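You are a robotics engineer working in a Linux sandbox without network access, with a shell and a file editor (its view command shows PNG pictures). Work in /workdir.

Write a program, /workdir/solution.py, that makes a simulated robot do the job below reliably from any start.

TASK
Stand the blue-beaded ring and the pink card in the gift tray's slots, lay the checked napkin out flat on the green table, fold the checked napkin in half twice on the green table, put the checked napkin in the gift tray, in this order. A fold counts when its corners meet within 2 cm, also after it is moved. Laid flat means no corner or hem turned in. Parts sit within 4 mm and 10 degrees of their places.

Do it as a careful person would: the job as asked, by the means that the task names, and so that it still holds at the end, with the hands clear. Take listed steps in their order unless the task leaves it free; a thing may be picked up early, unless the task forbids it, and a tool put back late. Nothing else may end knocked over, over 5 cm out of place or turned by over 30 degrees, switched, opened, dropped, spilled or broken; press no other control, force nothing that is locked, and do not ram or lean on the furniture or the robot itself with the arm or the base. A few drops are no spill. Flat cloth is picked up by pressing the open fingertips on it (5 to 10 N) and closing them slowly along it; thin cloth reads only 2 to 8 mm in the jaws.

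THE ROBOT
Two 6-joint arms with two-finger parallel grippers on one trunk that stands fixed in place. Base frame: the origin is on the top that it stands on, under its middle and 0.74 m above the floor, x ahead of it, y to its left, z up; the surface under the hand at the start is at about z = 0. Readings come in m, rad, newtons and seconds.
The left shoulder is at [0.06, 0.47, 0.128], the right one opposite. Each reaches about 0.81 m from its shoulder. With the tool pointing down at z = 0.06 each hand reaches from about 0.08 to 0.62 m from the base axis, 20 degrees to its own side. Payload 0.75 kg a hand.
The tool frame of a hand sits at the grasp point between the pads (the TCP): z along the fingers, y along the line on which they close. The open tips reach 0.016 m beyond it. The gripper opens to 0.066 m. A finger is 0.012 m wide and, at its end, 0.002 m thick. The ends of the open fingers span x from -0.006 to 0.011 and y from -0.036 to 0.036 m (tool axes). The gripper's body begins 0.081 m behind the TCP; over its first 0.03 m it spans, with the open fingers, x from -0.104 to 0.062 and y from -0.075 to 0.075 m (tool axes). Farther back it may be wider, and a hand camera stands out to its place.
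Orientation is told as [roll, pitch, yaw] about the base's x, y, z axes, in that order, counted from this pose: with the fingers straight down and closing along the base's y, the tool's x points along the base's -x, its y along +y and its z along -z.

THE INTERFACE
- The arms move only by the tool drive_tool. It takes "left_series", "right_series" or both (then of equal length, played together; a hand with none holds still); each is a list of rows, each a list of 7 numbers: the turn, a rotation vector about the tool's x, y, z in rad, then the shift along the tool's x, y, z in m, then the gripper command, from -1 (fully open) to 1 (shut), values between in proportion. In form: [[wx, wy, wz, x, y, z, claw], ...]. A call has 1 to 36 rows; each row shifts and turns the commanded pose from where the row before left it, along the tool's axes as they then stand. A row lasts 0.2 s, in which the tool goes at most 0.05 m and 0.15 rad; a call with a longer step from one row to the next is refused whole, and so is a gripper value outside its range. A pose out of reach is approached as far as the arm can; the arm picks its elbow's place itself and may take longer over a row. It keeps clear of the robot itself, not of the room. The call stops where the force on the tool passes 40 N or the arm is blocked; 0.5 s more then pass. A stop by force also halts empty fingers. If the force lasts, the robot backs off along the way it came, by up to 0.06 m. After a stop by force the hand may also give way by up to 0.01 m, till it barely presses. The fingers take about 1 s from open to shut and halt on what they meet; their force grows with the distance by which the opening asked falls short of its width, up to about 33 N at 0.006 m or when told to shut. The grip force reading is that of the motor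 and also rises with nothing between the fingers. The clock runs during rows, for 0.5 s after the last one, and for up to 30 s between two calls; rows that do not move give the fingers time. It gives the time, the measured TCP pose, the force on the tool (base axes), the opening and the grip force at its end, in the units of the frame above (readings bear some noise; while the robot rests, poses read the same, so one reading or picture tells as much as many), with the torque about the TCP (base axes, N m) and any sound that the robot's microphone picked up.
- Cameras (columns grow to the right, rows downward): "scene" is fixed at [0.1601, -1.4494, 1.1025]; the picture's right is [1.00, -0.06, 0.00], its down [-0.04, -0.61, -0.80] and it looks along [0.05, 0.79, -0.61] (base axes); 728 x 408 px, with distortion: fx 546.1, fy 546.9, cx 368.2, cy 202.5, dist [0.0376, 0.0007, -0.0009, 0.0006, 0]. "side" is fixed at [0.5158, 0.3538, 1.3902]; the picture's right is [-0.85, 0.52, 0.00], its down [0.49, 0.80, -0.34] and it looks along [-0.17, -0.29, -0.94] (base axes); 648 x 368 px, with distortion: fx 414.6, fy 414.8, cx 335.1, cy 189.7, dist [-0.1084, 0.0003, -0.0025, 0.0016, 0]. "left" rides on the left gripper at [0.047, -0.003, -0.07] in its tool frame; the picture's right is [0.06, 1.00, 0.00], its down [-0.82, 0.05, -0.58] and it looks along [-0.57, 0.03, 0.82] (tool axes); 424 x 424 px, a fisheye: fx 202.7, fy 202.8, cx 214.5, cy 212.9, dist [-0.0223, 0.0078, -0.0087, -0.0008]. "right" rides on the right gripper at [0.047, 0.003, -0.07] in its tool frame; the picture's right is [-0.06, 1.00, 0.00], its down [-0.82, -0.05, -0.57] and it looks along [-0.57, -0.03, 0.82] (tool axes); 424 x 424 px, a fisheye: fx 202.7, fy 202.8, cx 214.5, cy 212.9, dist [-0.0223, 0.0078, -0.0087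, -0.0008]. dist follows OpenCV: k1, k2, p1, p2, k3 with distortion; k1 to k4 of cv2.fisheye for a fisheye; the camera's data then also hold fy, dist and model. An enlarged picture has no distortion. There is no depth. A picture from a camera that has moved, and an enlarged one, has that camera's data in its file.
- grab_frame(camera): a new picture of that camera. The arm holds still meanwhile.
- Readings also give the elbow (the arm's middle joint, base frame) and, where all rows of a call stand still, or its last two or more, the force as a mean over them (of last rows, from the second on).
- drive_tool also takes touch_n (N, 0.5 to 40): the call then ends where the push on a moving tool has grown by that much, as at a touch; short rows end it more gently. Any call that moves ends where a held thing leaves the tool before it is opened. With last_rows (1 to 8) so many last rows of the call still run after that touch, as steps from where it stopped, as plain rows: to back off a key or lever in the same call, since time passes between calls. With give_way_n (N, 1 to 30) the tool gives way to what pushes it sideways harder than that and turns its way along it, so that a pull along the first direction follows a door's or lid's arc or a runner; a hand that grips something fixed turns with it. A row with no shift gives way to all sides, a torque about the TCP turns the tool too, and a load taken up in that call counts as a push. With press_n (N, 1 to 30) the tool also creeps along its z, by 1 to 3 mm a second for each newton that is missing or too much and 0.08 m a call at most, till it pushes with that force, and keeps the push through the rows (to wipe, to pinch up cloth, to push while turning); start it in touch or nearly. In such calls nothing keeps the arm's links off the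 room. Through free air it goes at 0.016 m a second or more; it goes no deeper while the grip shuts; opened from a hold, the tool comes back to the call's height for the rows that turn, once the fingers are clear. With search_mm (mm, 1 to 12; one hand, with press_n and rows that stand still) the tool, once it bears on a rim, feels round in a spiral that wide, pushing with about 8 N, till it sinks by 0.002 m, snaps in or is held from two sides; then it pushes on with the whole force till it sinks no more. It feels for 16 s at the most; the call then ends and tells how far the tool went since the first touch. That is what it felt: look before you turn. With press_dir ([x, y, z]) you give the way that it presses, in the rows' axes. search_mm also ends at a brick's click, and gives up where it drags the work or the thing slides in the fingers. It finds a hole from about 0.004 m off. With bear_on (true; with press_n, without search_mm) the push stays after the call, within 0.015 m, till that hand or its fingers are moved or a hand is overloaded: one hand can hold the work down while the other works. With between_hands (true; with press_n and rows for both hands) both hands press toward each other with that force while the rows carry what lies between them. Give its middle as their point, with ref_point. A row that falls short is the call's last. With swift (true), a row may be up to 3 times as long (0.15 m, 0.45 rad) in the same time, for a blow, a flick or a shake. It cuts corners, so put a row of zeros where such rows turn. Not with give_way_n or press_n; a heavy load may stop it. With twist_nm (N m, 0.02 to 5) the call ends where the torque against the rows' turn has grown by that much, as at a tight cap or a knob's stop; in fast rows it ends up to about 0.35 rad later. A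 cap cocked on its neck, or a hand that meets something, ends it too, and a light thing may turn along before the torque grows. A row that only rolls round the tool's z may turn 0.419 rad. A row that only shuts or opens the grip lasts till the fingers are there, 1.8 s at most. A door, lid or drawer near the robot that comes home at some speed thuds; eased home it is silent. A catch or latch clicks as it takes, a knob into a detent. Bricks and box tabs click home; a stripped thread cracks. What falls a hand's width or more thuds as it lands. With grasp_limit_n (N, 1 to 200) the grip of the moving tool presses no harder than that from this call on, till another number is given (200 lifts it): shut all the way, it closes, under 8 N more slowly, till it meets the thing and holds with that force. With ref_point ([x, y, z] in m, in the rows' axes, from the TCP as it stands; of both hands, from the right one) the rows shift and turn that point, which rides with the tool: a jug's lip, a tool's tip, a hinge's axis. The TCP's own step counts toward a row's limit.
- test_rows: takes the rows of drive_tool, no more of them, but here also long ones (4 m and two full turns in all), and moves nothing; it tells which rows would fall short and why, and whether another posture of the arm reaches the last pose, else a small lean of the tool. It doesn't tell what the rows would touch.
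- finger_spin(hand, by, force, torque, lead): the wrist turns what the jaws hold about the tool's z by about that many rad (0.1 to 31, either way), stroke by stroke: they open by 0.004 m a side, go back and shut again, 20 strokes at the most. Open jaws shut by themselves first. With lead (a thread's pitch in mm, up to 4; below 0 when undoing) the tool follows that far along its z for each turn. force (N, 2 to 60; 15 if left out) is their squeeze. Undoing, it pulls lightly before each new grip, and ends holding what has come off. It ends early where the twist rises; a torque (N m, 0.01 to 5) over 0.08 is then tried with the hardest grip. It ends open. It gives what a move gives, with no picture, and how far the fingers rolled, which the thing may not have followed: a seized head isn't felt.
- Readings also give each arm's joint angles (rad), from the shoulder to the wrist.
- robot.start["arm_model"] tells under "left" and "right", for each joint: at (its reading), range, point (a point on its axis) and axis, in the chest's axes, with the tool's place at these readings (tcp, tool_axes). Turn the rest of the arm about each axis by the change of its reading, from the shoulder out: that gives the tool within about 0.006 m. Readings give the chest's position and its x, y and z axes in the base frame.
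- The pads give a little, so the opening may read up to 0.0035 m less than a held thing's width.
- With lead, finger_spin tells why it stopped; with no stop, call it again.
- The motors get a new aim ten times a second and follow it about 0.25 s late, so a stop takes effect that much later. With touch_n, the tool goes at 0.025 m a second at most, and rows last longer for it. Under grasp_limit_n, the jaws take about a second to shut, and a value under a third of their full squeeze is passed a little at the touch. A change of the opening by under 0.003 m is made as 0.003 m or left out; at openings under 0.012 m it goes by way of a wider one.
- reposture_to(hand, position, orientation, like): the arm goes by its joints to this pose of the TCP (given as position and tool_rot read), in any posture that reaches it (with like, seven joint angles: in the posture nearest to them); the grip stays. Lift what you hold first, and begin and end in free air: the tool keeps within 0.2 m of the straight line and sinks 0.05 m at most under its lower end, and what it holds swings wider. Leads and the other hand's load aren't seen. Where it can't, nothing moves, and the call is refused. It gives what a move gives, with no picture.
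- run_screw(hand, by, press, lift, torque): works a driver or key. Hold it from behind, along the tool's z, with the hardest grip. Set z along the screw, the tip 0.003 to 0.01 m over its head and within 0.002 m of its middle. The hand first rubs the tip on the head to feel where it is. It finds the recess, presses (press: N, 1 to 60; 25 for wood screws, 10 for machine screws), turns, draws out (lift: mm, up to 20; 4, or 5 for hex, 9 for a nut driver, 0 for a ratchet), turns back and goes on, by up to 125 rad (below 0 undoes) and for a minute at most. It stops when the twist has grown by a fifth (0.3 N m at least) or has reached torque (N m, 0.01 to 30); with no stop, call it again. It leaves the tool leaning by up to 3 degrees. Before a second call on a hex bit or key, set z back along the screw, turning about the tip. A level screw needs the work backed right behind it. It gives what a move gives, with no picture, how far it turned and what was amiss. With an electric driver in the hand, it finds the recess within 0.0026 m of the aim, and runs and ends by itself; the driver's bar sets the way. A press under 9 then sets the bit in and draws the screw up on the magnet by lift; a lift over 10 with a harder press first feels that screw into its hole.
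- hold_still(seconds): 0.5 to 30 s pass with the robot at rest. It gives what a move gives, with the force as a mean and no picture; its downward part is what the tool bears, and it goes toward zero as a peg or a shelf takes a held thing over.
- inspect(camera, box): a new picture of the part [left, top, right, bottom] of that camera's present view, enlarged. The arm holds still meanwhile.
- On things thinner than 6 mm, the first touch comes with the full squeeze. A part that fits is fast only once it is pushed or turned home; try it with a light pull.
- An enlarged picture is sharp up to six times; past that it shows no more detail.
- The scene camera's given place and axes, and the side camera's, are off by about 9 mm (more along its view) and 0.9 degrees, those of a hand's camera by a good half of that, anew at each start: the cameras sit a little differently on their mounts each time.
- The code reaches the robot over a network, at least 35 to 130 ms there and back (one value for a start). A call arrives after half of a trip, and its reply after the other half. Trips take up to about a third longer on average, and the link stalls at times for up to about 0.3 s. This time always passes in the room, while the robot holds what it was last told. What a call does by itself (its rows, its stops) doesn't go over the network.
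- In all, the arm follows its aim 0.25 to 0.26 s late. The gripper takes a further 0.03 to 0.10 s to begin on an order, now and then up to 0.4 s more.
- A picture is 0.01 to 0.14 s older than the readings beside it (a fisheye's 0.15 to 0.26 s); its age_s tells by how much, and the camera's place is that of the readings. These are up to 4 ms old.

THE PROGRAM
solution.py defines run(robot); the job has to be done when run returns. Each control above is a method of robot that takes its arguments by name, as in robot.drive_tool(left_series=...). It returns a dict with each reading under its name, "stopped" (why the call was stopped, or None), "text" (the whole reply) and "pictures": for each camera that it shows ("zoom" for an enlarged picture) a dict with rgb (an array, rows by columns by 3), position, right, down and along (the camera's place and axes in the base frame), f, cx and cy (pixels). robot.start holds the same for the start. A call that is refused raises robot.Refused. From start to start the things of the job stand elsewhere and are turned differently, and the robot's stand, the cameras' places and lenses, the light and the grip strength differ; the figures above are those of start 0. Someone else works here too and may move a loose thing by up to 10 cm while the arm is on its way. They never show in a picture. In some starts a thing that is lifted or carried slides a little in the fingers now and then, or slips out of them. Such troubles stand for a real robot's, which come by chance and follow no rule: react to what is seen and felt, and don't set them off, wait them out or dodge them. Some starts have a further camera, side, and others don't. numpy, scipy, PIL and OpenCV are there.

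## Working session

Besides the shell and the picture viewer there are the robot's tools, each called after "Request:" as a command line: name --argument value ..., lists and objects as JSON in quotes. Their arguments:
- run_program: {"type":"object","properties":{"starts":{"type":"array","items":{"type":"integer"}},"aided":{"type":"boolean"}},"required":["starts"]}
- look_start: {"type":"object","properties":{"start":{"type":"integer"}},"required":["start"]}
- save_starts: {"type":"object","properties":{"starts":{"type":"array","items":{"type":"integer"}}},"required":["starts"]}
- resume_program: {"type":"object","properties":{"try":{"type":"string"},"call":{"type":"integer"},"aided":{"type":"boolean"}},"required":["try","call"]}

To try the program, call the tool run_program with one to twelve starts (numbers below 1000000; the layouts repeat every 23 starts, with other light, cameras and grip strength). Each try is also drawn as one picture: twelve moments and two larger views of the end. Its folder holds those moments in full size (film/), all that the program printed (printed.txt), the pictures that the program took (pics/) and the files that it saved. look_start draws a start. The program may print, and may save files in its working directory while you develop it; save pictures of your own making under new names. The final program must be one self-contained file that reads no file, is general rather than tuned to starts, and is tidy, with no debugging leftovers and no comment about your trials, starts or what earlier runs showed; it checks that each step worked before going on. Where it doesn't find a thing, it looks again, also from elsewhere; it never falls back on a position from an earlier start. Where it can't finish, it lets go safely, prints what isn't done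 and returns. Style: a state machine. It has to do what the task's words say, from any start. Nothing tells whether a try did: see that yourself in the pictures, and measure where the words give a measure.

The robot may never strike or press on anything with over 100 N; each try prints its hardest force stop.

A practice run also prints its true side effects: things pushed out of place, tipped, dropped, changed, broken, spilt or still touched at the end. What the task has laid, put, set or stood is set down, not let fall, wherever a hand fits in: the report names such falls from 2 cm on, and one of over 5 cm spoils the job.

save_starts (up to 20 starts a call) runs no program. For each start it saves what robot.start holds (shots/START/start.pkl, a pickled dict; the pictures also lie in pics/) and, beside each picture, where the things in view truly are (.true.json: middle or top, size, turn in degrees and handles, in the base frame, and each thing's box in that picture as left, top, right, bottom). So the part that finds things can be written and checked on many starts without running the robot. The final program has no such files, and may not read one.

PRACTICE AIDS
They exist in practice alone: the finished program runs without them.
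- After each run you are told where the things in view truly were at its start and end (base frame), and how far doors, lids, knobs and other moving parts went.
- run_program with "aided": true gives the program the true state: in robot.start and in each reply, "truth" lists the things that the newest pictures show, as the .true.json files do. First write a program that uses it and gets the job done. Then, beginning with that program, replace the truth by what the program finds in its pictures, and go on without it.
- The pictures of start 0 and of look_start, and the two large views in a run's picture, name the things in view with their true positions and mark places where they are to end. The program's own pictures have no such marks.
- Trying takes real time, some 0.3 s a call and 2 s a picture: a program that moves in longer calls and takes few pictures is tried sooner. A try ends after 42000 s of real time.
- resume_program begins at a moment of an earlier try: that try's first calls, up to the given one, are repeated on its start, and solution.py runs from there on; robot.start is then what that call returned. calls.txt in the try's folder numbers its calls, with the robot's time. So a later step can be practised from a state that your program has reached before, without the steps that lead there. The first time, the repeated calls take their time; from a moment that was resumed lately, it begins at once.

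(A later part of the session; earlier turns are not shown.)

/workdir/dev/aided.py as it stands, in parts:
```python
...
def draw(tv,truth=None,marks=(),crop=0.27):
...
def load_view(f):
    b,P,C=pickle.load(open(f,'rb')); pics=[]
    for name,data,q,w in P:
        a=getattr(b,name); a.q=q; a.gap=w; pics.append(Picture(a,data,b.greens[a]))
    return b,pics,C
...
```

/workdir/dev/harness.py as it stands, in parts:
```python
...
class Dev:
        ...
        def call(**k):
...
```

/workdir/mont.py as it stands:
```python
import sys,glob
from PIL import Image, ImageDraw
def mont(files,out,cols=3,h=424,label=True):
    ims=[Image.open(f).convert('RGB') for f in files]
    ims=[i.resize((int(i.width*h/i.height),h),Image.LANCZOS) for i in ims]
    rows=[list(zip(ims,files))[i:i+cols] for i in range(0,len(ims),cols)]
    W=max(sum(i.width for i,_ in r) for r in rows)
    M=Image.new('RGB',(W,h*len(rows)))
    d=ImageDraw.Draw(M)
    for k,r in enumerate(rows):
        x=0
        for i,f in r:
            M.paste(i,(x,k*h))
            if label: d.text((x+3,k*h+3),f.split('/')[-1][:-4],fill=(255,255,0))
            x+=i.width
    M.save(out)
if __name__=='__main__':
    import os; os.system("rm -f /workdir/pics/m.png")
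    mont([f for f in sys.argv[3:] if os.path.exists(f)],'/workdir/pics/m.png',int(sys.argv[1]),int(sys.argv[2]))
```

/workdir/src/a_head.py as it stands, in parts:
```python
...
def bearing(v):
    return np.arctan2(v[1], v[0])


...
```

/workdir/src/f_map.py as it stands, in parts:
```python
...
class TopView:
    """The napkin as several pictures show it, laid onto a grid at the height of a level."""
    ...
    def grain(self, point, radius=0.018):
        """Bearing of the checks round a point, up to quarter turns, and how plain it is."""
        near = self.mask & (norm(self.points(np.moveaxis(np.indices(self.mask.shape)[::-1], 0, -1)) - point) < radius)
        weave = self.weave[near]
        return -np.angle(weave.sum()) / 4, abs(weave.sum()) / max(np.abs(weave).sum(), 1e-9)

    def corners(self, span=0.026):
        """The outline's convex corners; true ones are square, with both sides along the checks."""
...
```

Request:
run_program --starts '[1,2,3,4,5,6,8,9,10,14]' --aided true

```text
start 1: the program ran to its end; ended at 91 s after 46 calls; force stops 0; side effects: gift napkin is still touched; picture: runs/008_start1/film.png
truly, at the start (base frame, m): blue-beaded ring middle [0.123, 0.258, 0.038], turned 68.0 degrees; pink card middle [0.28, 0.432, 0.038], turned -94.0 degrees; checked napkin middle [0.452, 0.355, 0.023], its own corners [[0.337, 0.378, 0.01], [0.406, 0.282, 0.001], [0.412, 0.3, 0.028], [0.568, 0.451, 0.001]], 21% lying open; green table top [0.33, 0.005, 0.0], turned -90.0 degrees; gift tray top [0.305, -0.33, 0.005], turned -90.0 degrees; gift tray middle [0.33, -0.33, 0.016], turned -90.0 degrees; card stand middle [0.281, 0.431, 0.013], turned -94.0 degrees; ring block middle [0.21, 0.275, 0.015], turned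 -90.0 degrees; fretwork pane middle [0.142, -0.7, 0.053], turned 0.0 degrees; fretwork pane middle [0.142, -0.75, 0.053], turned 0.0 degrees; pink votive middle [0.28, -0.85, 0.03], turned -90.0 degrees; pane block middle [0.142, -0.775, 0.013], turned -90.0 degrees
truly, at the end (base frame, m): blue-beaded ring middle [0.123, 0.258, 0.038], turned 68.0 degrees; pink card middle [0.28, 0.432, 0.038], turned -94.0 degrees; checked napkin middle [0.408, 0.088, 0.017], its own corners [[0.522, 0.139, 0.001], [0.372, 0.117, 0.001], [0.454, 0.059, 0.001], [0.373, 0.052, 0.001]], 21% lying open; green table top [0.33, 0.005, 0.0], turned -90.0 degrees; gift tray top [0.305, -0.33, 0.005], turned -90.0 degrees; ring block middle [0.21, 0.275, 0.015], turned -90.0 degrees; card stand middle [0.281, 0.431, 0.013], turned -94.0 degrees; gift tray middle [0.33, -0.33, 0.016], turned -90.0 degrees

start 2: the program ran to its end; ended at 96 s after 47 calls; force stops 0; side effects: gift napkin is still touched; picture: runs/008_start2/film.png
truly, at the start (base frame, m): blue-beaded ring middle [0.136, 0.321, 0.038], turned 77.0 degrees; pink card middle [0.299, 0.45, 0.038], turned -67.0 degrees; checked napkin middle [0.389, 0.274, 0.025], its own corners [[0.283, 0.302, 0.005], [0.357, 0.209, 0.001], [0.349, 0.209, 0.018], [0.477, 0.369, 0.001]], 22% lying open; green table top [0.33, 0.005, 0.0], turned -90.0 degrees; gift tray top [0.305, -0.33, 0.005], turned -90.0 degrees; gift tray middle [0.33, -0.33, 0.016], turned -90.0 degrees; card stand middle [0.3, 0.45, 0.013], turned -67.0 degrees; ring block middle [0.21, 0.275, 0.015], turned -90.0 degrees; fretwork pane middle [0.142, -0.7, 0.053], turned 0.0 degrees; fretwork pane middle [0.142, -0.75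, 0.053], turned 0.0 degrees; pink votive middle [0.28, -0.85, 0.03], turned -90.0 degrees; pane block middle [0.142, -0.775, 0.013], turned -90.0 degrees; fretwork pane middle [0.142, -0.8, 0.053], turned 0.0 degrees
truly, at the end (base frame, m): blue-beaded ring middle [0.136, 0.321, 0.038], turned 77.0 degrees; pink card middle [0.299, 0.45, 0.038], turned -67.0 degrees; checked napkin middle [0.315, 0.062, 0.01], its own corners [[0.485, 0.223, 0.009], [0.294, 0.018, 0.001], [0.276, 0.027, 0.001], [0.368, 0.038, 0.001]], 33% lying open; green table top [0.33, 0.005, 0.0], turned -90.0 degrees; gift tray top [0.305, -0.33, 0.005], turned -90.0 degrees; ring block middle [0.21, 0.275, 0.015], turned -90.0 degrees; card stand middle [0.3, 0.45, 0.013], turned -67.0 degrees; gift tray middle [0.33, -0.33, 0.016], turned -90.0 degrees

start 3: the program ran to its end; ended at 74 s after 39 calls; force stops 0; side effects: none; picture: runs/008_start3/film.png
truly, at the start (base frame, m): blue-beaded ring middle [0.13, 0.253, 0.038], turned 119.0 degrees; pink card middle [0.211, 0.435, 0.038], turned -80.0 degrees; checked napkin middle [0.406, 0.308, 0.025], its own corners [[0.299, 0.316, 0.018], [0.372, 0.226, 0.001], [0.402, 0.239, 0.015], [0.446, 0.439, 0.005]], 20% lying open; green table top [0.33, 0.005, 0.0], turned -90.0 degrees; gift tray top [0.305, -0.33, 0.005], turned -90.0 degrees; gift tray middle [0.33, -0.33, 0.016], turned -90.0 degrees; ring block middle [0.21, 0.275, 0.015], turned -90.0 degrees; card stand middle [0.212, 0.435, 0.013], turned -80.0 degrees; fretwork pane middle [0.142, -0.7, 0.053], turned 0.0 degrees; fretwork pane middle [0.142, -0.75, 0.053], turned 0.0 degrees; pink votive middle [0.28, -0.85, 0.03], turned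 -90.0 degrees; pane block middle [0.142, -0.775, 0.013], turned -90.0 degrees; fretwork pane middle [0.142, -0.8, 0.053], turned 0.0 degrees
truly, at the end (base frame, m): blue-beaded ring middle [0.13, 0.253, 0.038], turned 119.0 degrees; pink card middle [0.211, 0.435, 0.038], turned -80.0 degrees; checked napkin middle [0.262, 0.014, 0.021], its own corners [[0.305, 0.006, 0.022], [0.318, 0.016, 0.004], [0.242, 0.046, 0.001], [0.25, -0.062, 0.001]], 17% lying open; green table top [0.33, 0.005, 0.0], turned -90.0 degrees; gift tray top [0.305, -0.33, 0.005], turned -90.0 degrees; ring block middle [0.21, 0.275, 0.015], turned -90.0 degrees

start 4: the program ran to its end; ended at 106 s after 59 calls; force stops 1, the hardest at 46 N; side effects: none; picture: runs/008_start4/film.png
truly, at the start (base frame, m): blue-beaded ring middle [0.125, 0.227, 0.038], turned 142.0 degrees; pink card middle [0.256, 0.366, 0.038], turned -102.0 degrees; checked napkin middle [0.385, 0.222, 0.023], its own corners [[0.283, 0.286, 0.006], [0.314, 0.166, 0.001], [0.331, 0.191, 0.015], [0.466, 0.284, 0.001]], 22% lying open; green table top [0.33, -0.045, 0.0], turned -90.0 degrees; gift tray top [0.305, -0.38, 0.005], turned -90.0 degrees; card stand middle [0.257, 0.366, 0.013], turned -102.0 degrees; ring block middle [0.21, 0.225, 0.015], turned -90.0 degrees; gift tray middle [0.33, -0.38, 0.016], turned -90.0 degrees
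truly, at the end (base frame, m): blue-beaded ring middle [0.125, 0.227, 0.038], turned 142.0 degrees; pink card middle [0.256, 0.366, 0.038], turned -102.0 degrees; checked napkin middle [0.23, 0.058, 0.022], its own corners [[0.204, 0.036, 0.001], [0.196, 0.139, 0.001], [0.266, 0.026, 0.001], [0.263, 0.031, 0.002]], 16% lying open; green table top [0.33, -0.045, 0.0], turned -90.0 degrees; gift tray top [0.305, -0.38, 0.005], turned -90.0 degrees; ring block middle [0.21, 0.225, 0.015], turned -90.0 degrees; card stand middle [0.257, 0.366, 0.013], turned -102.0 degrees

start 5: the program ran to its end; ended at 124 s after 63 calls; force stops 1, the hardest at 40 N; side effects: none; picture: runs/008_start5/film.png
truly, at the start (base frame, m): blue-beaded ring middle [0.07, 0.119, 0.038], turned 49.0 degrees; pink card middle [0.17, 0.267, 0.038], turned -89.0 degrees; checked napkin middle [0.372, 0.411, 0.024], its own corners [[0.279, 0.392, 0.015], [0.359, 0.33, 0.001], [0.353, 0.35, 0.013], [0.389, 0.557, 0.005]], 21% lying open; green table top [0.33, 0.005, 0.0], turned -90.0 degrees; gift tray top [0.305, -0.33, 0.005], turned -90.0 degrees; card stand middle [0.171, 0.267, 0.013], turned -89.0 degrees; ring block middle [0.047, 0.214, 0.015], turned -52.0 degrees; gift tray middle [0.33, -0.33, 0.016], turned -90.0 degrees
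truly, at the end (base frame, m): blue-beaded ring middle [0.07, 0.119, 0.038], turned 49.0 degrees; pink card middle [0.17, 0.267, 0.038], turned -89.0 degrees; checked napkin middle [0.33, 0.064, 0.014], its own corners [[0.386, 0.023, 0.001], [0.161, -0.067, 0.004], [0.299, 0.037, 0.002], [0.486, 0.219, 0.003]], 40% lying open; green table top [0.33, 0.005, 0.0], turned -90.0 degrees; gift tray top [0.305, -0.33, 0.005], turned -90.0 degrees; gift tray middle [0.33, -0.33, 0.016], turned -90.0 degrees; card stand middle [0.171, 0.267, 0.013], turned -89.0 degrees

start 6: the program ran to its end; ended at 90 s after 45 calls; force stops 0; side effects: gift napkin is still touched; picture: runs/008_start6/film.png
truly, at the start (base frame, m): blue-beaded ring middle [0.127, 0.292, 0.038], turned 159.0 degrees; pink card middle [0.236, 0.428, 0.038], turned -68.0 degrees; checked napkin middle [0.408, 0.293, 0.024], its own corners [[0.302, 0.297, 0.009], [0.389, 0.221, 0.001], [0.391, 0.221, 0.019], [0.433, 0.418, 0.003]], 19% lying open; green table top [0.33, 0.005, 0.0], turned -90.0 degrees; gift tray top [0.305, -0.33, 0.005], turned -90.0 degrees; card stand middle [0.237, 0.429, 0.013], turned -68.0 degrees; ring block middle [0.21, 0.275, 0.015], turned -90.0 degrees; gift tray middle [0.33, -0.33, 0.016], turned -90.0 degrees
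truly, at the end (base frame, m): blue-beaded ring middle [0.127, 0.292, 0.038], turned 159.0 degrees; pink card middle [0.236, 0.428, 0.038], turned -68.0 degrees; checked napkin middle [0.364, 0.099, 0.016], its own corners [[0.311, -0.006, 0.001], [0.361, 0.007, 0.001], [0.33, 0.001, 0.033], [0.503, 0.217, 0.007]], 22% lying open; green table top [0.33, 0.005, 0.0], turned -90.0 degrees; gift tray top [0.305, -0.33, 0.005], turned -90.0 degrees; ring block middle [0.21, 0.275, 0.015], turned -90.0 degrees; card stand middle [0.237, 0.429, 0.013], turned -68.0 degrees; gift tray middle [0.33, -0.33, 0.016], turned -90.0 degrees

start 8: the program ran to its end; ended at 143 s after 69 calls; force stops 1, the hardest at 47 N; side effects: gift napkin is still touched; picture: runs/008_start8/film.png
truly, at the start (base frame, m): blue-beaded ring middle [0.132, 0.288, 0.038], turned -132.0 degrees; pink card middle [0.243, 0.39, 0.038], turned -93.0 degrees; checked napkin middle [0.349, 0.3, 0.021], its own corners [[0.257, 0.347, 0.001], [0.293, 0.229, 0.001], [0.301, 0.239, 0.002], [0.465, 0.389, 0.003]], 23% lying open; green table top [0.33, 0.005, 0.0], turned -90.0 degrees; gift tray top [0.305, -0.33, 0.005], turned -90.0 degrees; card stand middle [0.244, 0.39, 0.013], turned -93.0 degrees; ring block middle [0.21, 0.275, 0.015], turned -90.0 degrees; gift tray middle [0.33, -0.33, 0.016], turned -90.0 degrees
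truly, at the end (base frame, m): blue-beaded ring middle [0.132, 0.288, 0.038], turned -132.0 degrees; pink card middle [0.243, 0.39, 0.038], turned -93.0 degrees; checked napkin middle [0.332, 0.025, 0.007], its own corners [[0.189, -0.143, 0.002], [0.219, 0.136, 0.001], [0.41, 0.211, 0.001], [0.511, -0.113, 0.001]], 74% lying open; green table top [0.33, 0.005, 0.0], turned -90.0 degrees; gift tray top [0.305, -0.33, 0.005], turned -90.0 degrees; gift tray middle [0.33, -0.33, 0.016], turned -90.0 degrees; ring block middle [0.21, 0.275, 0.015], turned -90.0 degrees

start 9: the program ran to its end; ended at 74 s after 38 calls; force stops 0; side effects: gift napkin is still touched; picture: runs/008_start9/film.png
truly, at the start (base frame, m): blue-beaded ring middle [0.111, 0.293, 0.038], turned -3.0 degrees; pink card middle [0.261, 0.431, 0.038], turned -65.0 degrees; checked napkin middle [0.443, 0.343, 0.025], its own corners [[0.343, 0.37, 0.004], [0.403, 0.275, 0.001], [0.416, 0.253, 0.051], [0.518, 0.458, 0.002]], 23% lying open; green table top [0.33, 0.005, 0.0], turned -90.0 degrees; gift tray top [0.305, -0.33, 0.005], turned -90.0 degrees; gift tray middle [0.33, -0.33, 0.016], turned -90.0 degrees; card stand middle [0.262, 0.432, 0.013], turned -65.0 degrees; ring block middle [0.21, 0.275, 0.015], turned -90.0 degrees; fretwork pane middle [0.142, -0.7, 0.053], turned 0.0 degrees; fretwork pane middle [0.142, -0.75, 0.053], turned 0.0 degrees; pink votive middle [0.28, -0.85, 0.03], turned -90.0 degrees; pane block middle [0.142, -0.775, 0.013], turned -90.0 degrees; fretwork pane middle [0.142, -0.8, 0.053], turned 0.0 degrees
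truly, at the end (base frame, m): blue-beaded ring middle [0.111, 0.293, 0.038], turned -3.0 degrees; pink card middle [0.261, 0.431, 0.038], turned -65.0 degrees; checked napkin middle [0.317, 0.033, 0.291], its own corners [[0.262, 0.056, 0.139], [0.313, 0.008, 0.144], [0.335, -0.017, 0.281], [0.318, -0.079, 0.321]], 12% lying open; green table top [0.33, 0.005, 0.0], turned -90.0 degrees; gift tray top [0.305, -0.33, 0.005], turned -90.0 degrees; ring block middle [0.21, 0.275, 0.015], turned -90.0 degrees

start 10: the program ran to its end; ended at 98 s after 50 calls; force stops 1, the hardest at 45 N; side effects: none; picture: runs/008_start10/film.png
truly, at the start (base frame, m): blue-beaded ring middle [0.138, 0.327, 0.038], turned 104.0 degrees; pink card middle [0.226, 0.39, 0.038], turned -91.0 degrees; checked napkin middle [0.428, 0.384, 0.025], its own corners [[0.331, 0.381, 0.003], [0.4, 0.299, 0.001], [0.395, 0.3, 0.001], [0.485, 0.504, 0.001]], 21% lying open; green table top [0.33, 0.005, 0.0], turned -90.0 degrees; gift tray top [0.305, -0.33, 0.005], turned -90.0 degrees; gift tray middle [0.33, -0.33, 0.016], turned -90.0 degrees; card stand middle [0.227, 0.39, 0.013], turned -91.0 degrees; ring block middle [0.21, 0.275, 0.015], turned -90.0 degrees; fretwork pane middle [0.142, -0.7, 0.053], turned 0.0 degrees; fretwork pane middle [0.142, -0.75, 0.053], turned 0.0 degrees; pink votive middle [0.28, -0.85, 0.03], turned -90.0 degrees; pane block middle [0.142, -0.775, 0.013], turned -90.0 degrees; fretwork pane middle [0.142, -0.8, 0.053], turned 0.0 degrees
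truly, at the end (base frame, m): blue-beaded ring middle [0.138, 0.327, 0.038], turned 104.0 degrees; pink card middle [0.226, 0.39, 0.038], turned -91.0 degrees; checked napkin middle [0.374, -0.109, 0.021], its own corners [[0.295, -0.085, 0.001], [0.381, -0.119, 0.004], [0.391, -0.204, 0.001], [0.345, -0.053, 0.011]], 20% lying open; green table top [0.33, 0.005, 0.0], turned -90.0 degrees; gift tray top [0.305, -0.33, 0.005], turned -90.0 degrees; gift tray middle [0.33, -0.33, 0.016], turned -90.0 degrees; ring block middle [0.21, 0.275, 0.015], turned -90.0 degrees

start 14: the program ran to its end; ended at 121 s after 57 calls; force stops 0; side effects: gift napkin is still touched; picture: runs/008_start14/film.png
truly, at the start (base frame, m): blue-beaded ring middle [0.122, 0.279, 0.038], turned -109.0 degrees; pink card middle [0.303, 0.461, 0.038], turned -98.0 degrees; checked napkin middle [0.377, 0.292, 0.024], its own corners [[0.292, 0.347, 0.001], [0.303, 0.234, 0.001], [0.319, 0.251, 0.008], [0.514, 0.358, 0.006]], 21% lying open; green table top [0.33, 0.005, 0.0], turned -90.0 degrees; gift tray top [0.305, -0.33, 0.005], turned -90.0 degrees; gift tray middle [0.33, -0.33, 0.016], turned -90.0 degrees; card stand middle [0.304, 0.461, 0.013], turned -98.0 degrees; ring block middle [0.21, 0.275, 0.015], turned -90.0 degrees; fretwork pane middle [0.142, -0.7, 0.053], turned 0.0 degrees; fretwork pane middle [0.142, -0.75, 0.053], turned 0.0 degrees; pink votive middle [0.28, -0.85, 0.03], turned -90.0 degrees; pane block middle [0.142, -0.775, 0.013], turned -90.0 degrees; fretwork pane middle [0.142, -0.8, 0.053], turned 0.0 degrees
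truly, at the end (base frame, m): blue-beaded ring middle [0.122, 0.279, 0.038], turned -109.0 degrees; pink card middle [0.303, 0.461, 0.038], turned -98.0 degrees; checked napkin middle [0.408, -0.002, 0.016], its own corners [[0.51, 0.156, 0.023], [0.267, 0.008, 0.001], [0.522, -0.145, 0.014], [0.447, -0.036, 0.001]], 27% lying open; green table top [0.33, 0.005, 0.0], turned -90.0 degrees; gift tray top [0.305, -0.33, 0.005], turned -90.0 degrees; gift tray middle [0.33, -0.33, 0.016], turned -90.0 degrees; ring block middle [0.21, 0.275, 0.015], turned -90.0 degrees; card stand middle [0.304, 0.461, 0.013], turned -98.0 degrees
```

```bash
cd /workdir; cat > dev/brief.sh <<'EOF'
#!/bin/bash
# brief.sh RUN : compact log of each start
for d in $(ls -dv /workdir/runs/$1_start*); do echo "== ${d##*start}: $(grep -v '^area\|^CHECK\|^\[\|^  File\|^    \|^Traceback' $d/out.txt | sed 's/np.float64//g; s/array//g; s/[][(),]//g; s/  */ /g; s/^\(it[0-9]\|held\) t \([0-9.]*\) call.* \([0-9.]*\) [0-9.]*$/\1 t\2 open\3/' | uniq | cut -c1-${2:-110} | tr '\n' '|')"; done
EOF
chmod +x dev/brief.sh; dev/brief.sh 008; python3 mont.py 7 300 $(ls -v runs/008_start*/v/*top.png)
```

```text
== 1: it0 t51.0 open0.21| press 0.0 0.9 3.3 18.8| shut 0.0119| carried 0.0089|held t74.6 open0.21|it1 t81.2 open0.22|pair 3.43 0.303 0.023 0.512 0.206 True| press -2.2 -0.6 1.6 -1.0 -1.3 1.2 15.4 14.2| shut 0.0033 0.0046|Refused: row 1 steps farther than a row can; nothing moved|
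== 2: it0 t52.1 open0.22| press -0.7 1.0 1.5 16.8| shut 0.0047| carried 0.0013|held t75.1 open0.32|it1 t81.9 open0.33| no spread the left hand can't pass 0.21 0.133 0.006|pair 1.83 0.49 0.223 0.224 0.104 True| press -2.3 1.1 0.6 -0.9 -1.4 3.7 12.9 11.2| shut 0.0016 0.0|Refused: row 1 steps farther than a row can; nothing moved|
== 3: it0 t50.1 open0.2| press -1.0 -0.8 3.2 14.8| shut 0.0028| !! 36 'left hand out of reach approached as far as the arm can: row 16 row 16: the arm would meet the other a|stopped a row fell short|Refused: row 1 steps farther than a row can; nothing moved|
== 4: it0 t48.9 open0.22| press 1.8 0.4 3.4 12.6| shut 0.0015| !! 36 'stopped in row 6 right hand: the force on the tool passed its limit at 46 N the readings are from afte|stopped stopped in row 6 right hand: the force on the tool passed its limit at 46 N the readings are from afte|it1 t74.8 open0.16|pair 2.57 0.165 -0.204 0.19 0.056 True| press -1.4 1.1 2.9 0.6 -0.4 2.9 12.2 17.0| shut 0.0 0.0|it2 t89.8 open0.16| press -0.5 -0.6 4.9 18.4| shut 0.0077| !! 57 'stopped in row 17 right hand: the arm was blocked hand on the other arm; the commanded pose is now the|stopped stopped in row 17 right hand: the arm was blocked hand on the other arm; the commanded pose is now the| !! 59 'stopped in row 3 right hand: the arm was blocked hand on the other arm; the commanded pose is now the |e_body.Stopped: stopped in row 3 right hand: the arm was blocked hand on the other arm; the commanded pose is |
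== 5: it0 t53.3 open0.21| press 0.6 -0.6 2.8 14.9| shut 0.0054| !! 37 'left hand out of reach approached as far as the arm can: row 14 row 14: the arm would meet the other a|stopped stopped in row 15 left hand: the force on the tool passed its limit at 40 N the readings are from afte| !! 38 'the right wrist leant on something up to 13 N'| !! 39 'the right wrist leant on something up to 5 N'|it1 t82.3 open0.22|pair 3.34 0.197 -0.033 0.42 0.106 True| press -1.6 1.1 1.8 0.2 1.0 2.1 12.3 12.6| shut 0.0017 0.0|it2 t96.5 open0.24| press 1.2 0.4 2.3 12.0| shut 0.0017| carried 0.0014|held t115.9 open0.4|it3 t122.3 open0.4|Refused: row 1 steps farther than a row can; nothing moved|
== 6: it0 t49.8 open0.19| press -1.0 1.6 1.6 19.1| shut 0.0044| carried 0.0019|held t72.5 open0.23|it1 t79.2 open0.24|pair 2.92 0.334 -0.005 0.496 0.228 True| press -2.2 0.9 -0.0 0.5 -1.3 2.0 14.2 15.1| shut 0.0104 0.0044|Refused: row 1 steps farther than a row can; nothing moved|
== 8: it0 t49.5 open0.23| press 1.4 -0.0 2.2 17.3| shut 0.0018| !! 35 'stopped in row 10 right hand: the force on the tool passed its limit at 47 N the readings are from aft|stopped stopped in row 10 right hand: the force on the tool passed its limit at 47 N the readings are from aft|it1 t75.2 open0.22|pair 3.02 0.416 -0.166 0.262 0.056 True| press 0.1 0.9 1.7 -0.2 1.2 1.0 15.2 15.0| shut 0.0084 0.0018| carried 0.0088 0.0018|held t93.4 open0.65|it2 t100.1 open0.66| no spread the left hand can't pass 0.485 0.091 0.32 | no spread the right hand can't pass 0.308 -0.135 0.084|pair 1.63 0.219 -0.073 0.527 -0.134 True| press -0.5 1.3 2.1 -0.6 1.8 2.4 7.3 10.7| shut 0.0018 0.0018| carried 0.0018 0.0018|held t124.5 open0.72|it3 t129.6 open0.74| no spread the left hand can't pass 0.554 0.126 0.345|pair 0.53 0.189 -0.152 0.523 -0.099 True|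 press 0.1 -1.2 6.2 -0.7 -0.7 1.1 10.0 14.9| shut 0.0 0.008|Refused: row 1 steps farther than a row can; nothing moved|
== 9: it0 t49.7 open0.23| press -1.9 -1.2 1.4 11.6| shut 0.0017| !! 35 'left hand out of reach approached as far as the arm can: row 9 row 9: the arm would meet the other arm|stopped a row fell short|Refused: row 1 steps farther than a row can; nothing moved|
== 10: it0 t53.9 open0.21| press -0.8 0.2 3.5 15.7| shut 0.0056| !! 37 'stopped in row 13 right hand: the force on the tool passed its limit at 45 N the readings are from aft|stopped stopped in row 13 right hand: the force on the tool passed its limit at 45 N the readings are from aft|it1 t83.1 open0.21| press -1.6 0.4 1.4 11.1| shut 0.0021| !! 47 'stopped in row 12 left hand: the arm was blocked hand on the other arm; the commanded pose is now the |stopped stopped in row 12 left hand: the arm was blocked hand on the other arm; the commanded pose is now the |Refused: row 1 steps farther than a row can; nothing moved|
== 14: it0 t51.5 open0.21| press -0.3 0.1 5.4 17.5| shut 0.0065| carried 0.0015|held t75.1 open0.27|it1 t81.8 open0.27|pair 0.88 0.341 -0.05 0.537 0.197 True| press -0.5 1.0 1.6 -0.8 -0.8 1.8 11.3 11.9| shut 0.0015 0.0019| carried 0.0015 0.0019|held t102.4 open0.28|it2 t110.3 open0.29|pair 1.26 0.529 -0.15 0.513 0.157 True| press -0.5 2.8 1.2 -1.0 -0.9 2.0 16.2 14.2| shut 0.0056 0.0019|Refused: row 1 steps farther than a row can; nothing moved|
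```

View /workdir/pics/m.png

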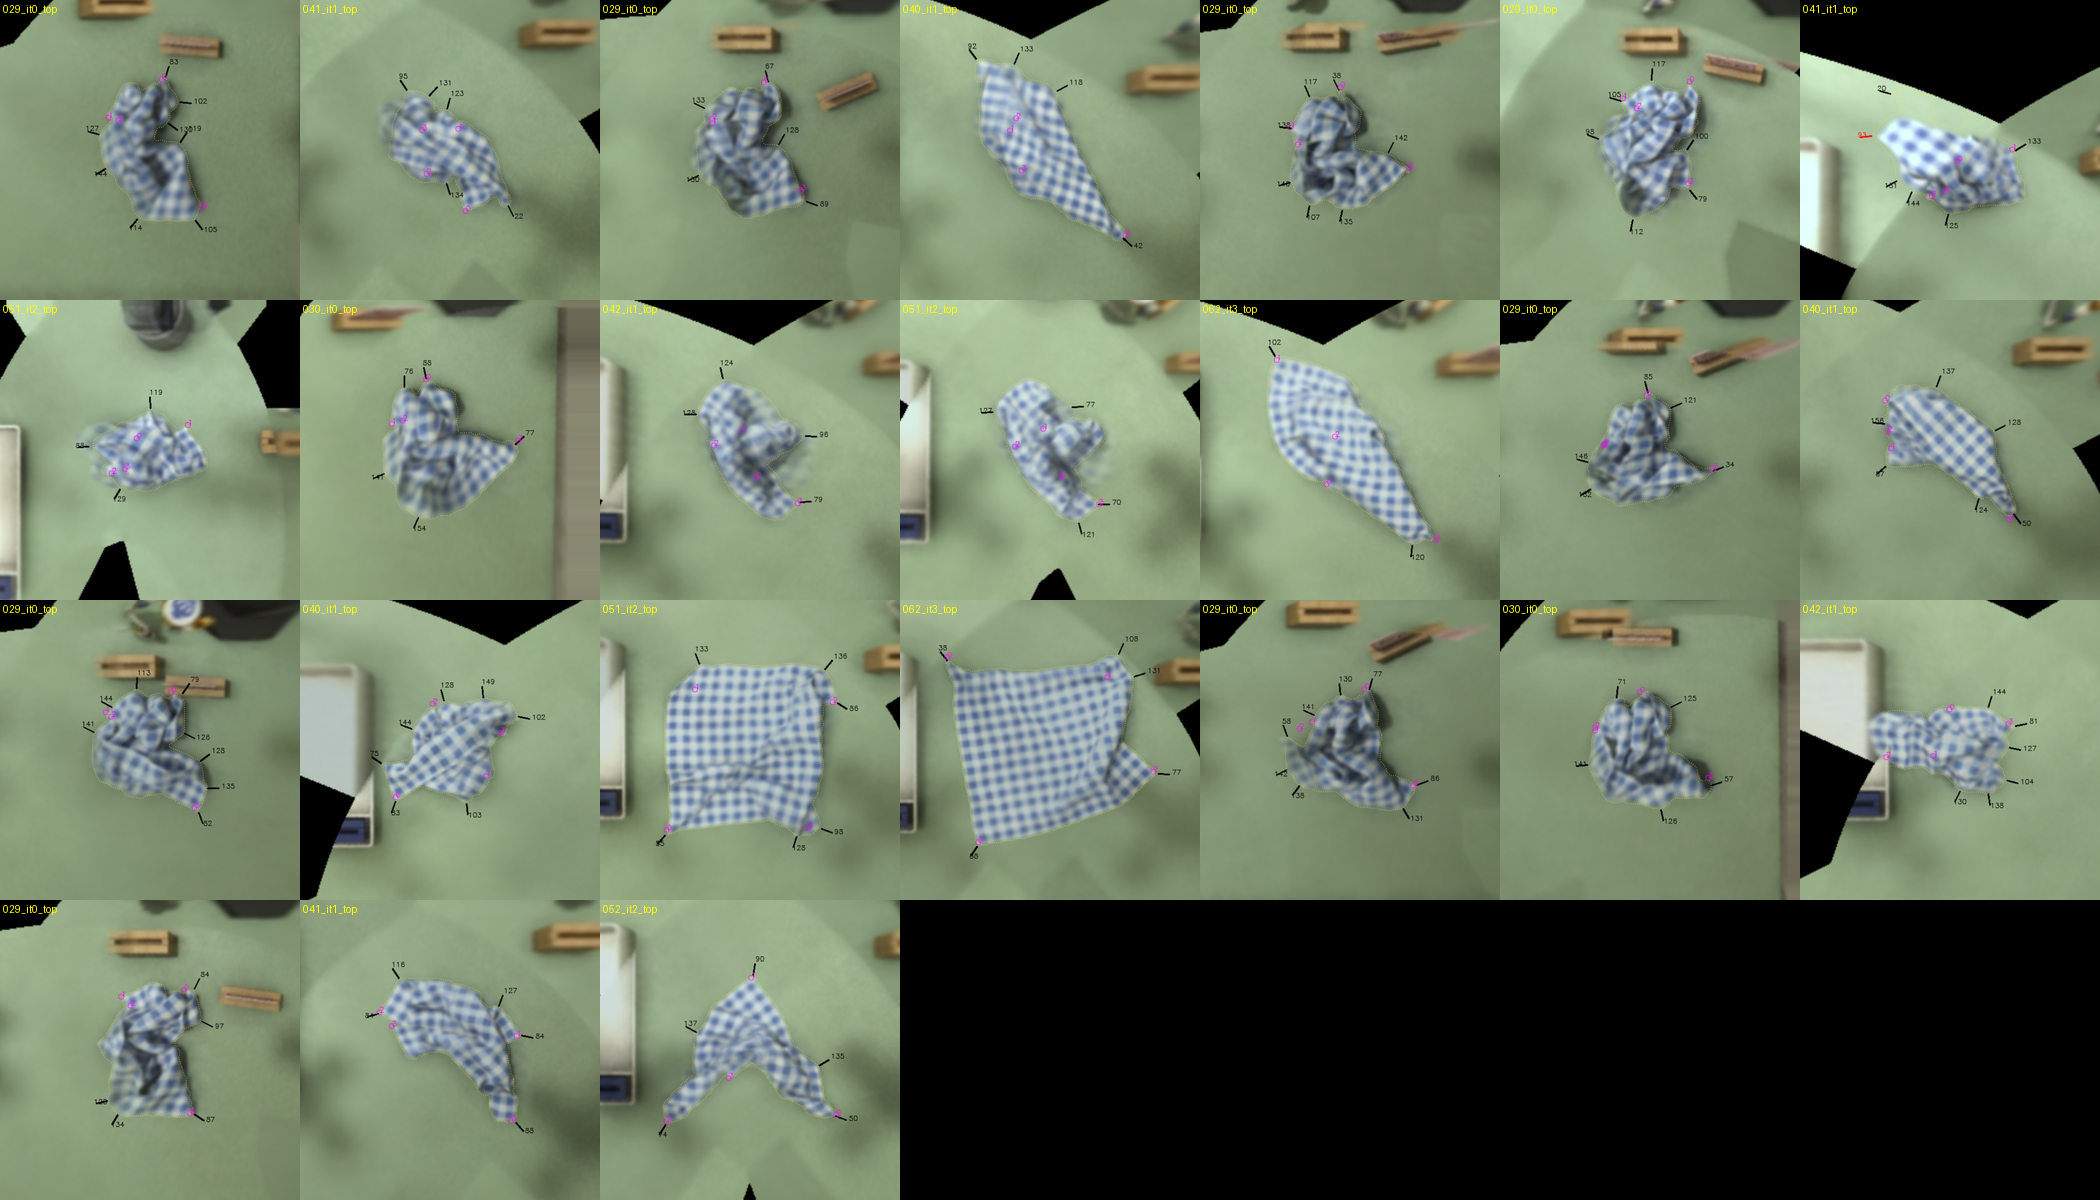

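```bash
cd /workdir; cat > dev/t_view.py <<'EOF'
import sys; sys.path[:0]=['/workdir/dev']
from aided import *
b,pics,C=load_view(sys.argv[1]); tv=TopView(pics,b.room); print(C,tv.area)
for c in tv.corners(): print(c.p,round(np.degrees(c.angle)),round(np.degrees(bearing(c.outward))),np.round(tv.grain(c.p-0.022*c.outward),2))
w=ndimage.gaussian_filter(tv.weave.real,5)+1j*ndimage.gaussian_filter(tv.weave.imag,5)
print(np.abs(tv.weave[tv.mask]).mean())
a=draw(tv,C,crop=0.25); p=pics[0].data['rgb'][...,::-1]; q=pics[1].data['rgb'][...,::-1]
cv2.imwrite('/workdir/pics/m.png',np.hstack([cv2.resize(a,(700,700)),cv2.resize(p,(700,700)),cv2.resize(q,(700,700))]))
EOF
python3 dev/t_view.py runs/008_start8/v/062_it3.pkl
```

```text
[[ 0.182 -0.152  0.006]
 [ 0.218  0.136  0.001]
 [ 0.388  0.219  0.001]
 [ 0.515 -0.096  0.001]] 0.09143599999999999
[ 0.1889 -0.1523  0.002 ] 39 -141 [0.78 0.18]
[ 0.5231 -0.0989  0.002 ] 89 -33 [-0.6   0.13]
[0.3922 0.2274 0.002 ] 78 87 [-0.01  0.12]
[0.2171 0.1843 0.002 ] 131 105 [-0.6   0.07]
[0.1764 0.1566 0.002 ] 109 155 [-0.18  0.15]
0.7063653833711396
```

View /workdir/pics/m.png

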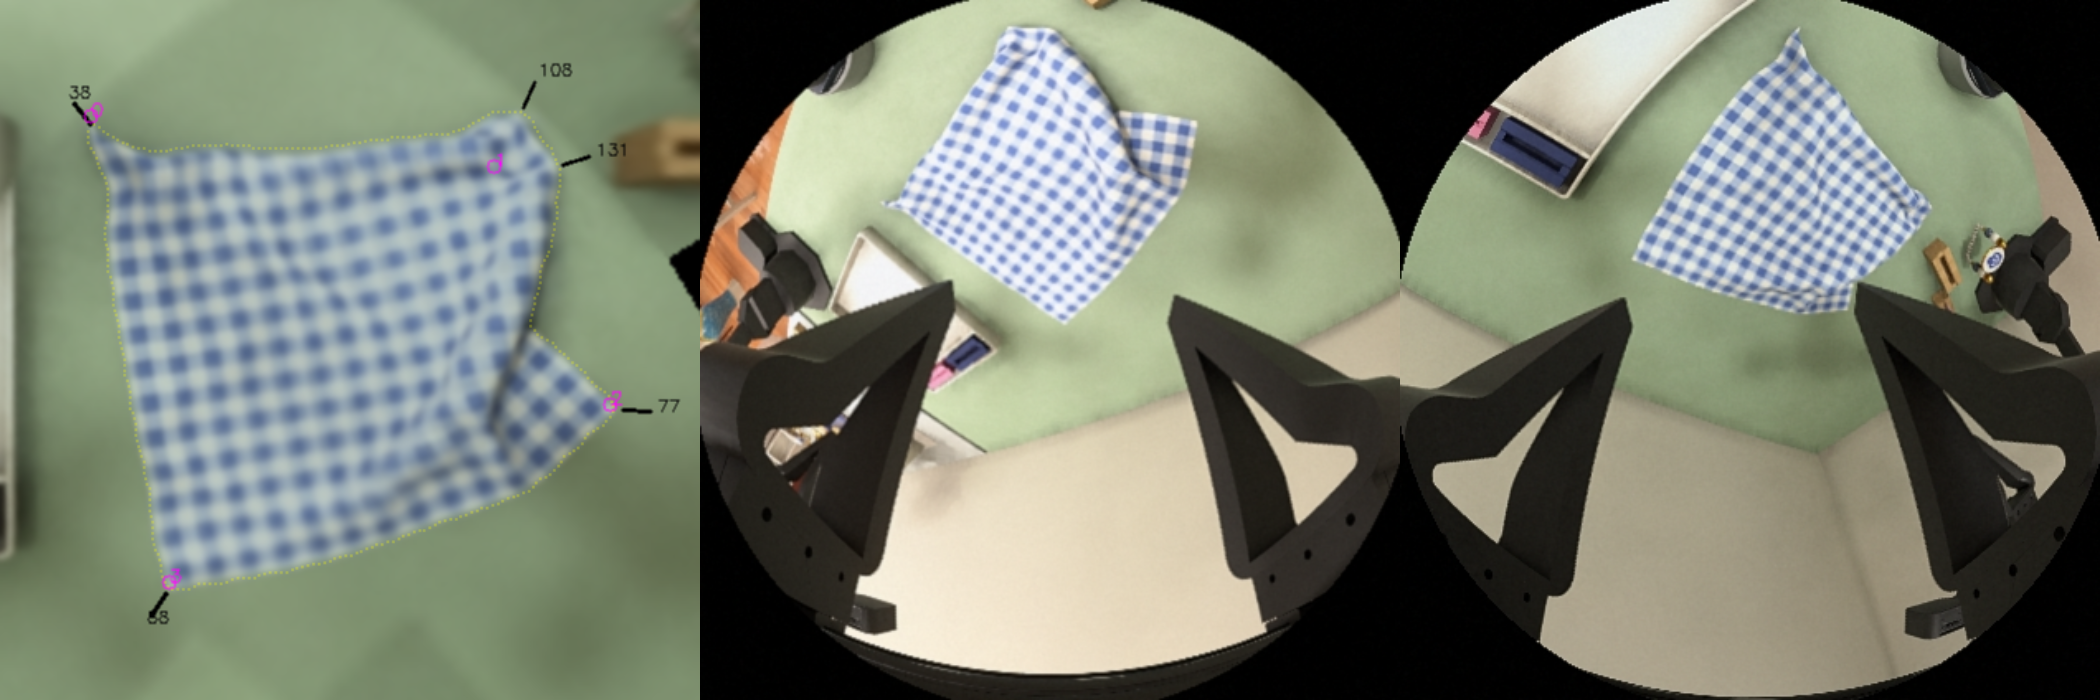

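```bash
cd /workdir && wc -l src/* dev/*.py solution.py && cat src/a_head.py src/b_arm.py
```

```text
      0 src/__pycache__
    100 src/a_head.py
    166 src/b_arm.py
    127 src/c_picture.py
    152 src/d_calib.py
    190 src/e_body.py
    100 src/f_map.py
    159 src/g_cloth.py
     57 dev/aided.py
     46 dev/base.py
     58 dev/cam.py
      6 dev/dry.py
     61 dev/edgefit.py
     36 dev/fake.py
     77 dev/fingerfit.py
     17 dev/fric.py
     23 dev/gf2.py
     43 dev/glob_fit.py
     45 dev/harness.py
     25 dev/kin.py
     20 dev/t_cal.py
      9 dev/t_fing.py
      7 dev/t_map.py
     13 dev/t_plan.py
     19 dev/t_reach.py
      8 dev/t_view.py
     17 dev/test_calib_offline.py
     26 solution.py
   1607 totalwc: src/__pycache__: Is a directory
```

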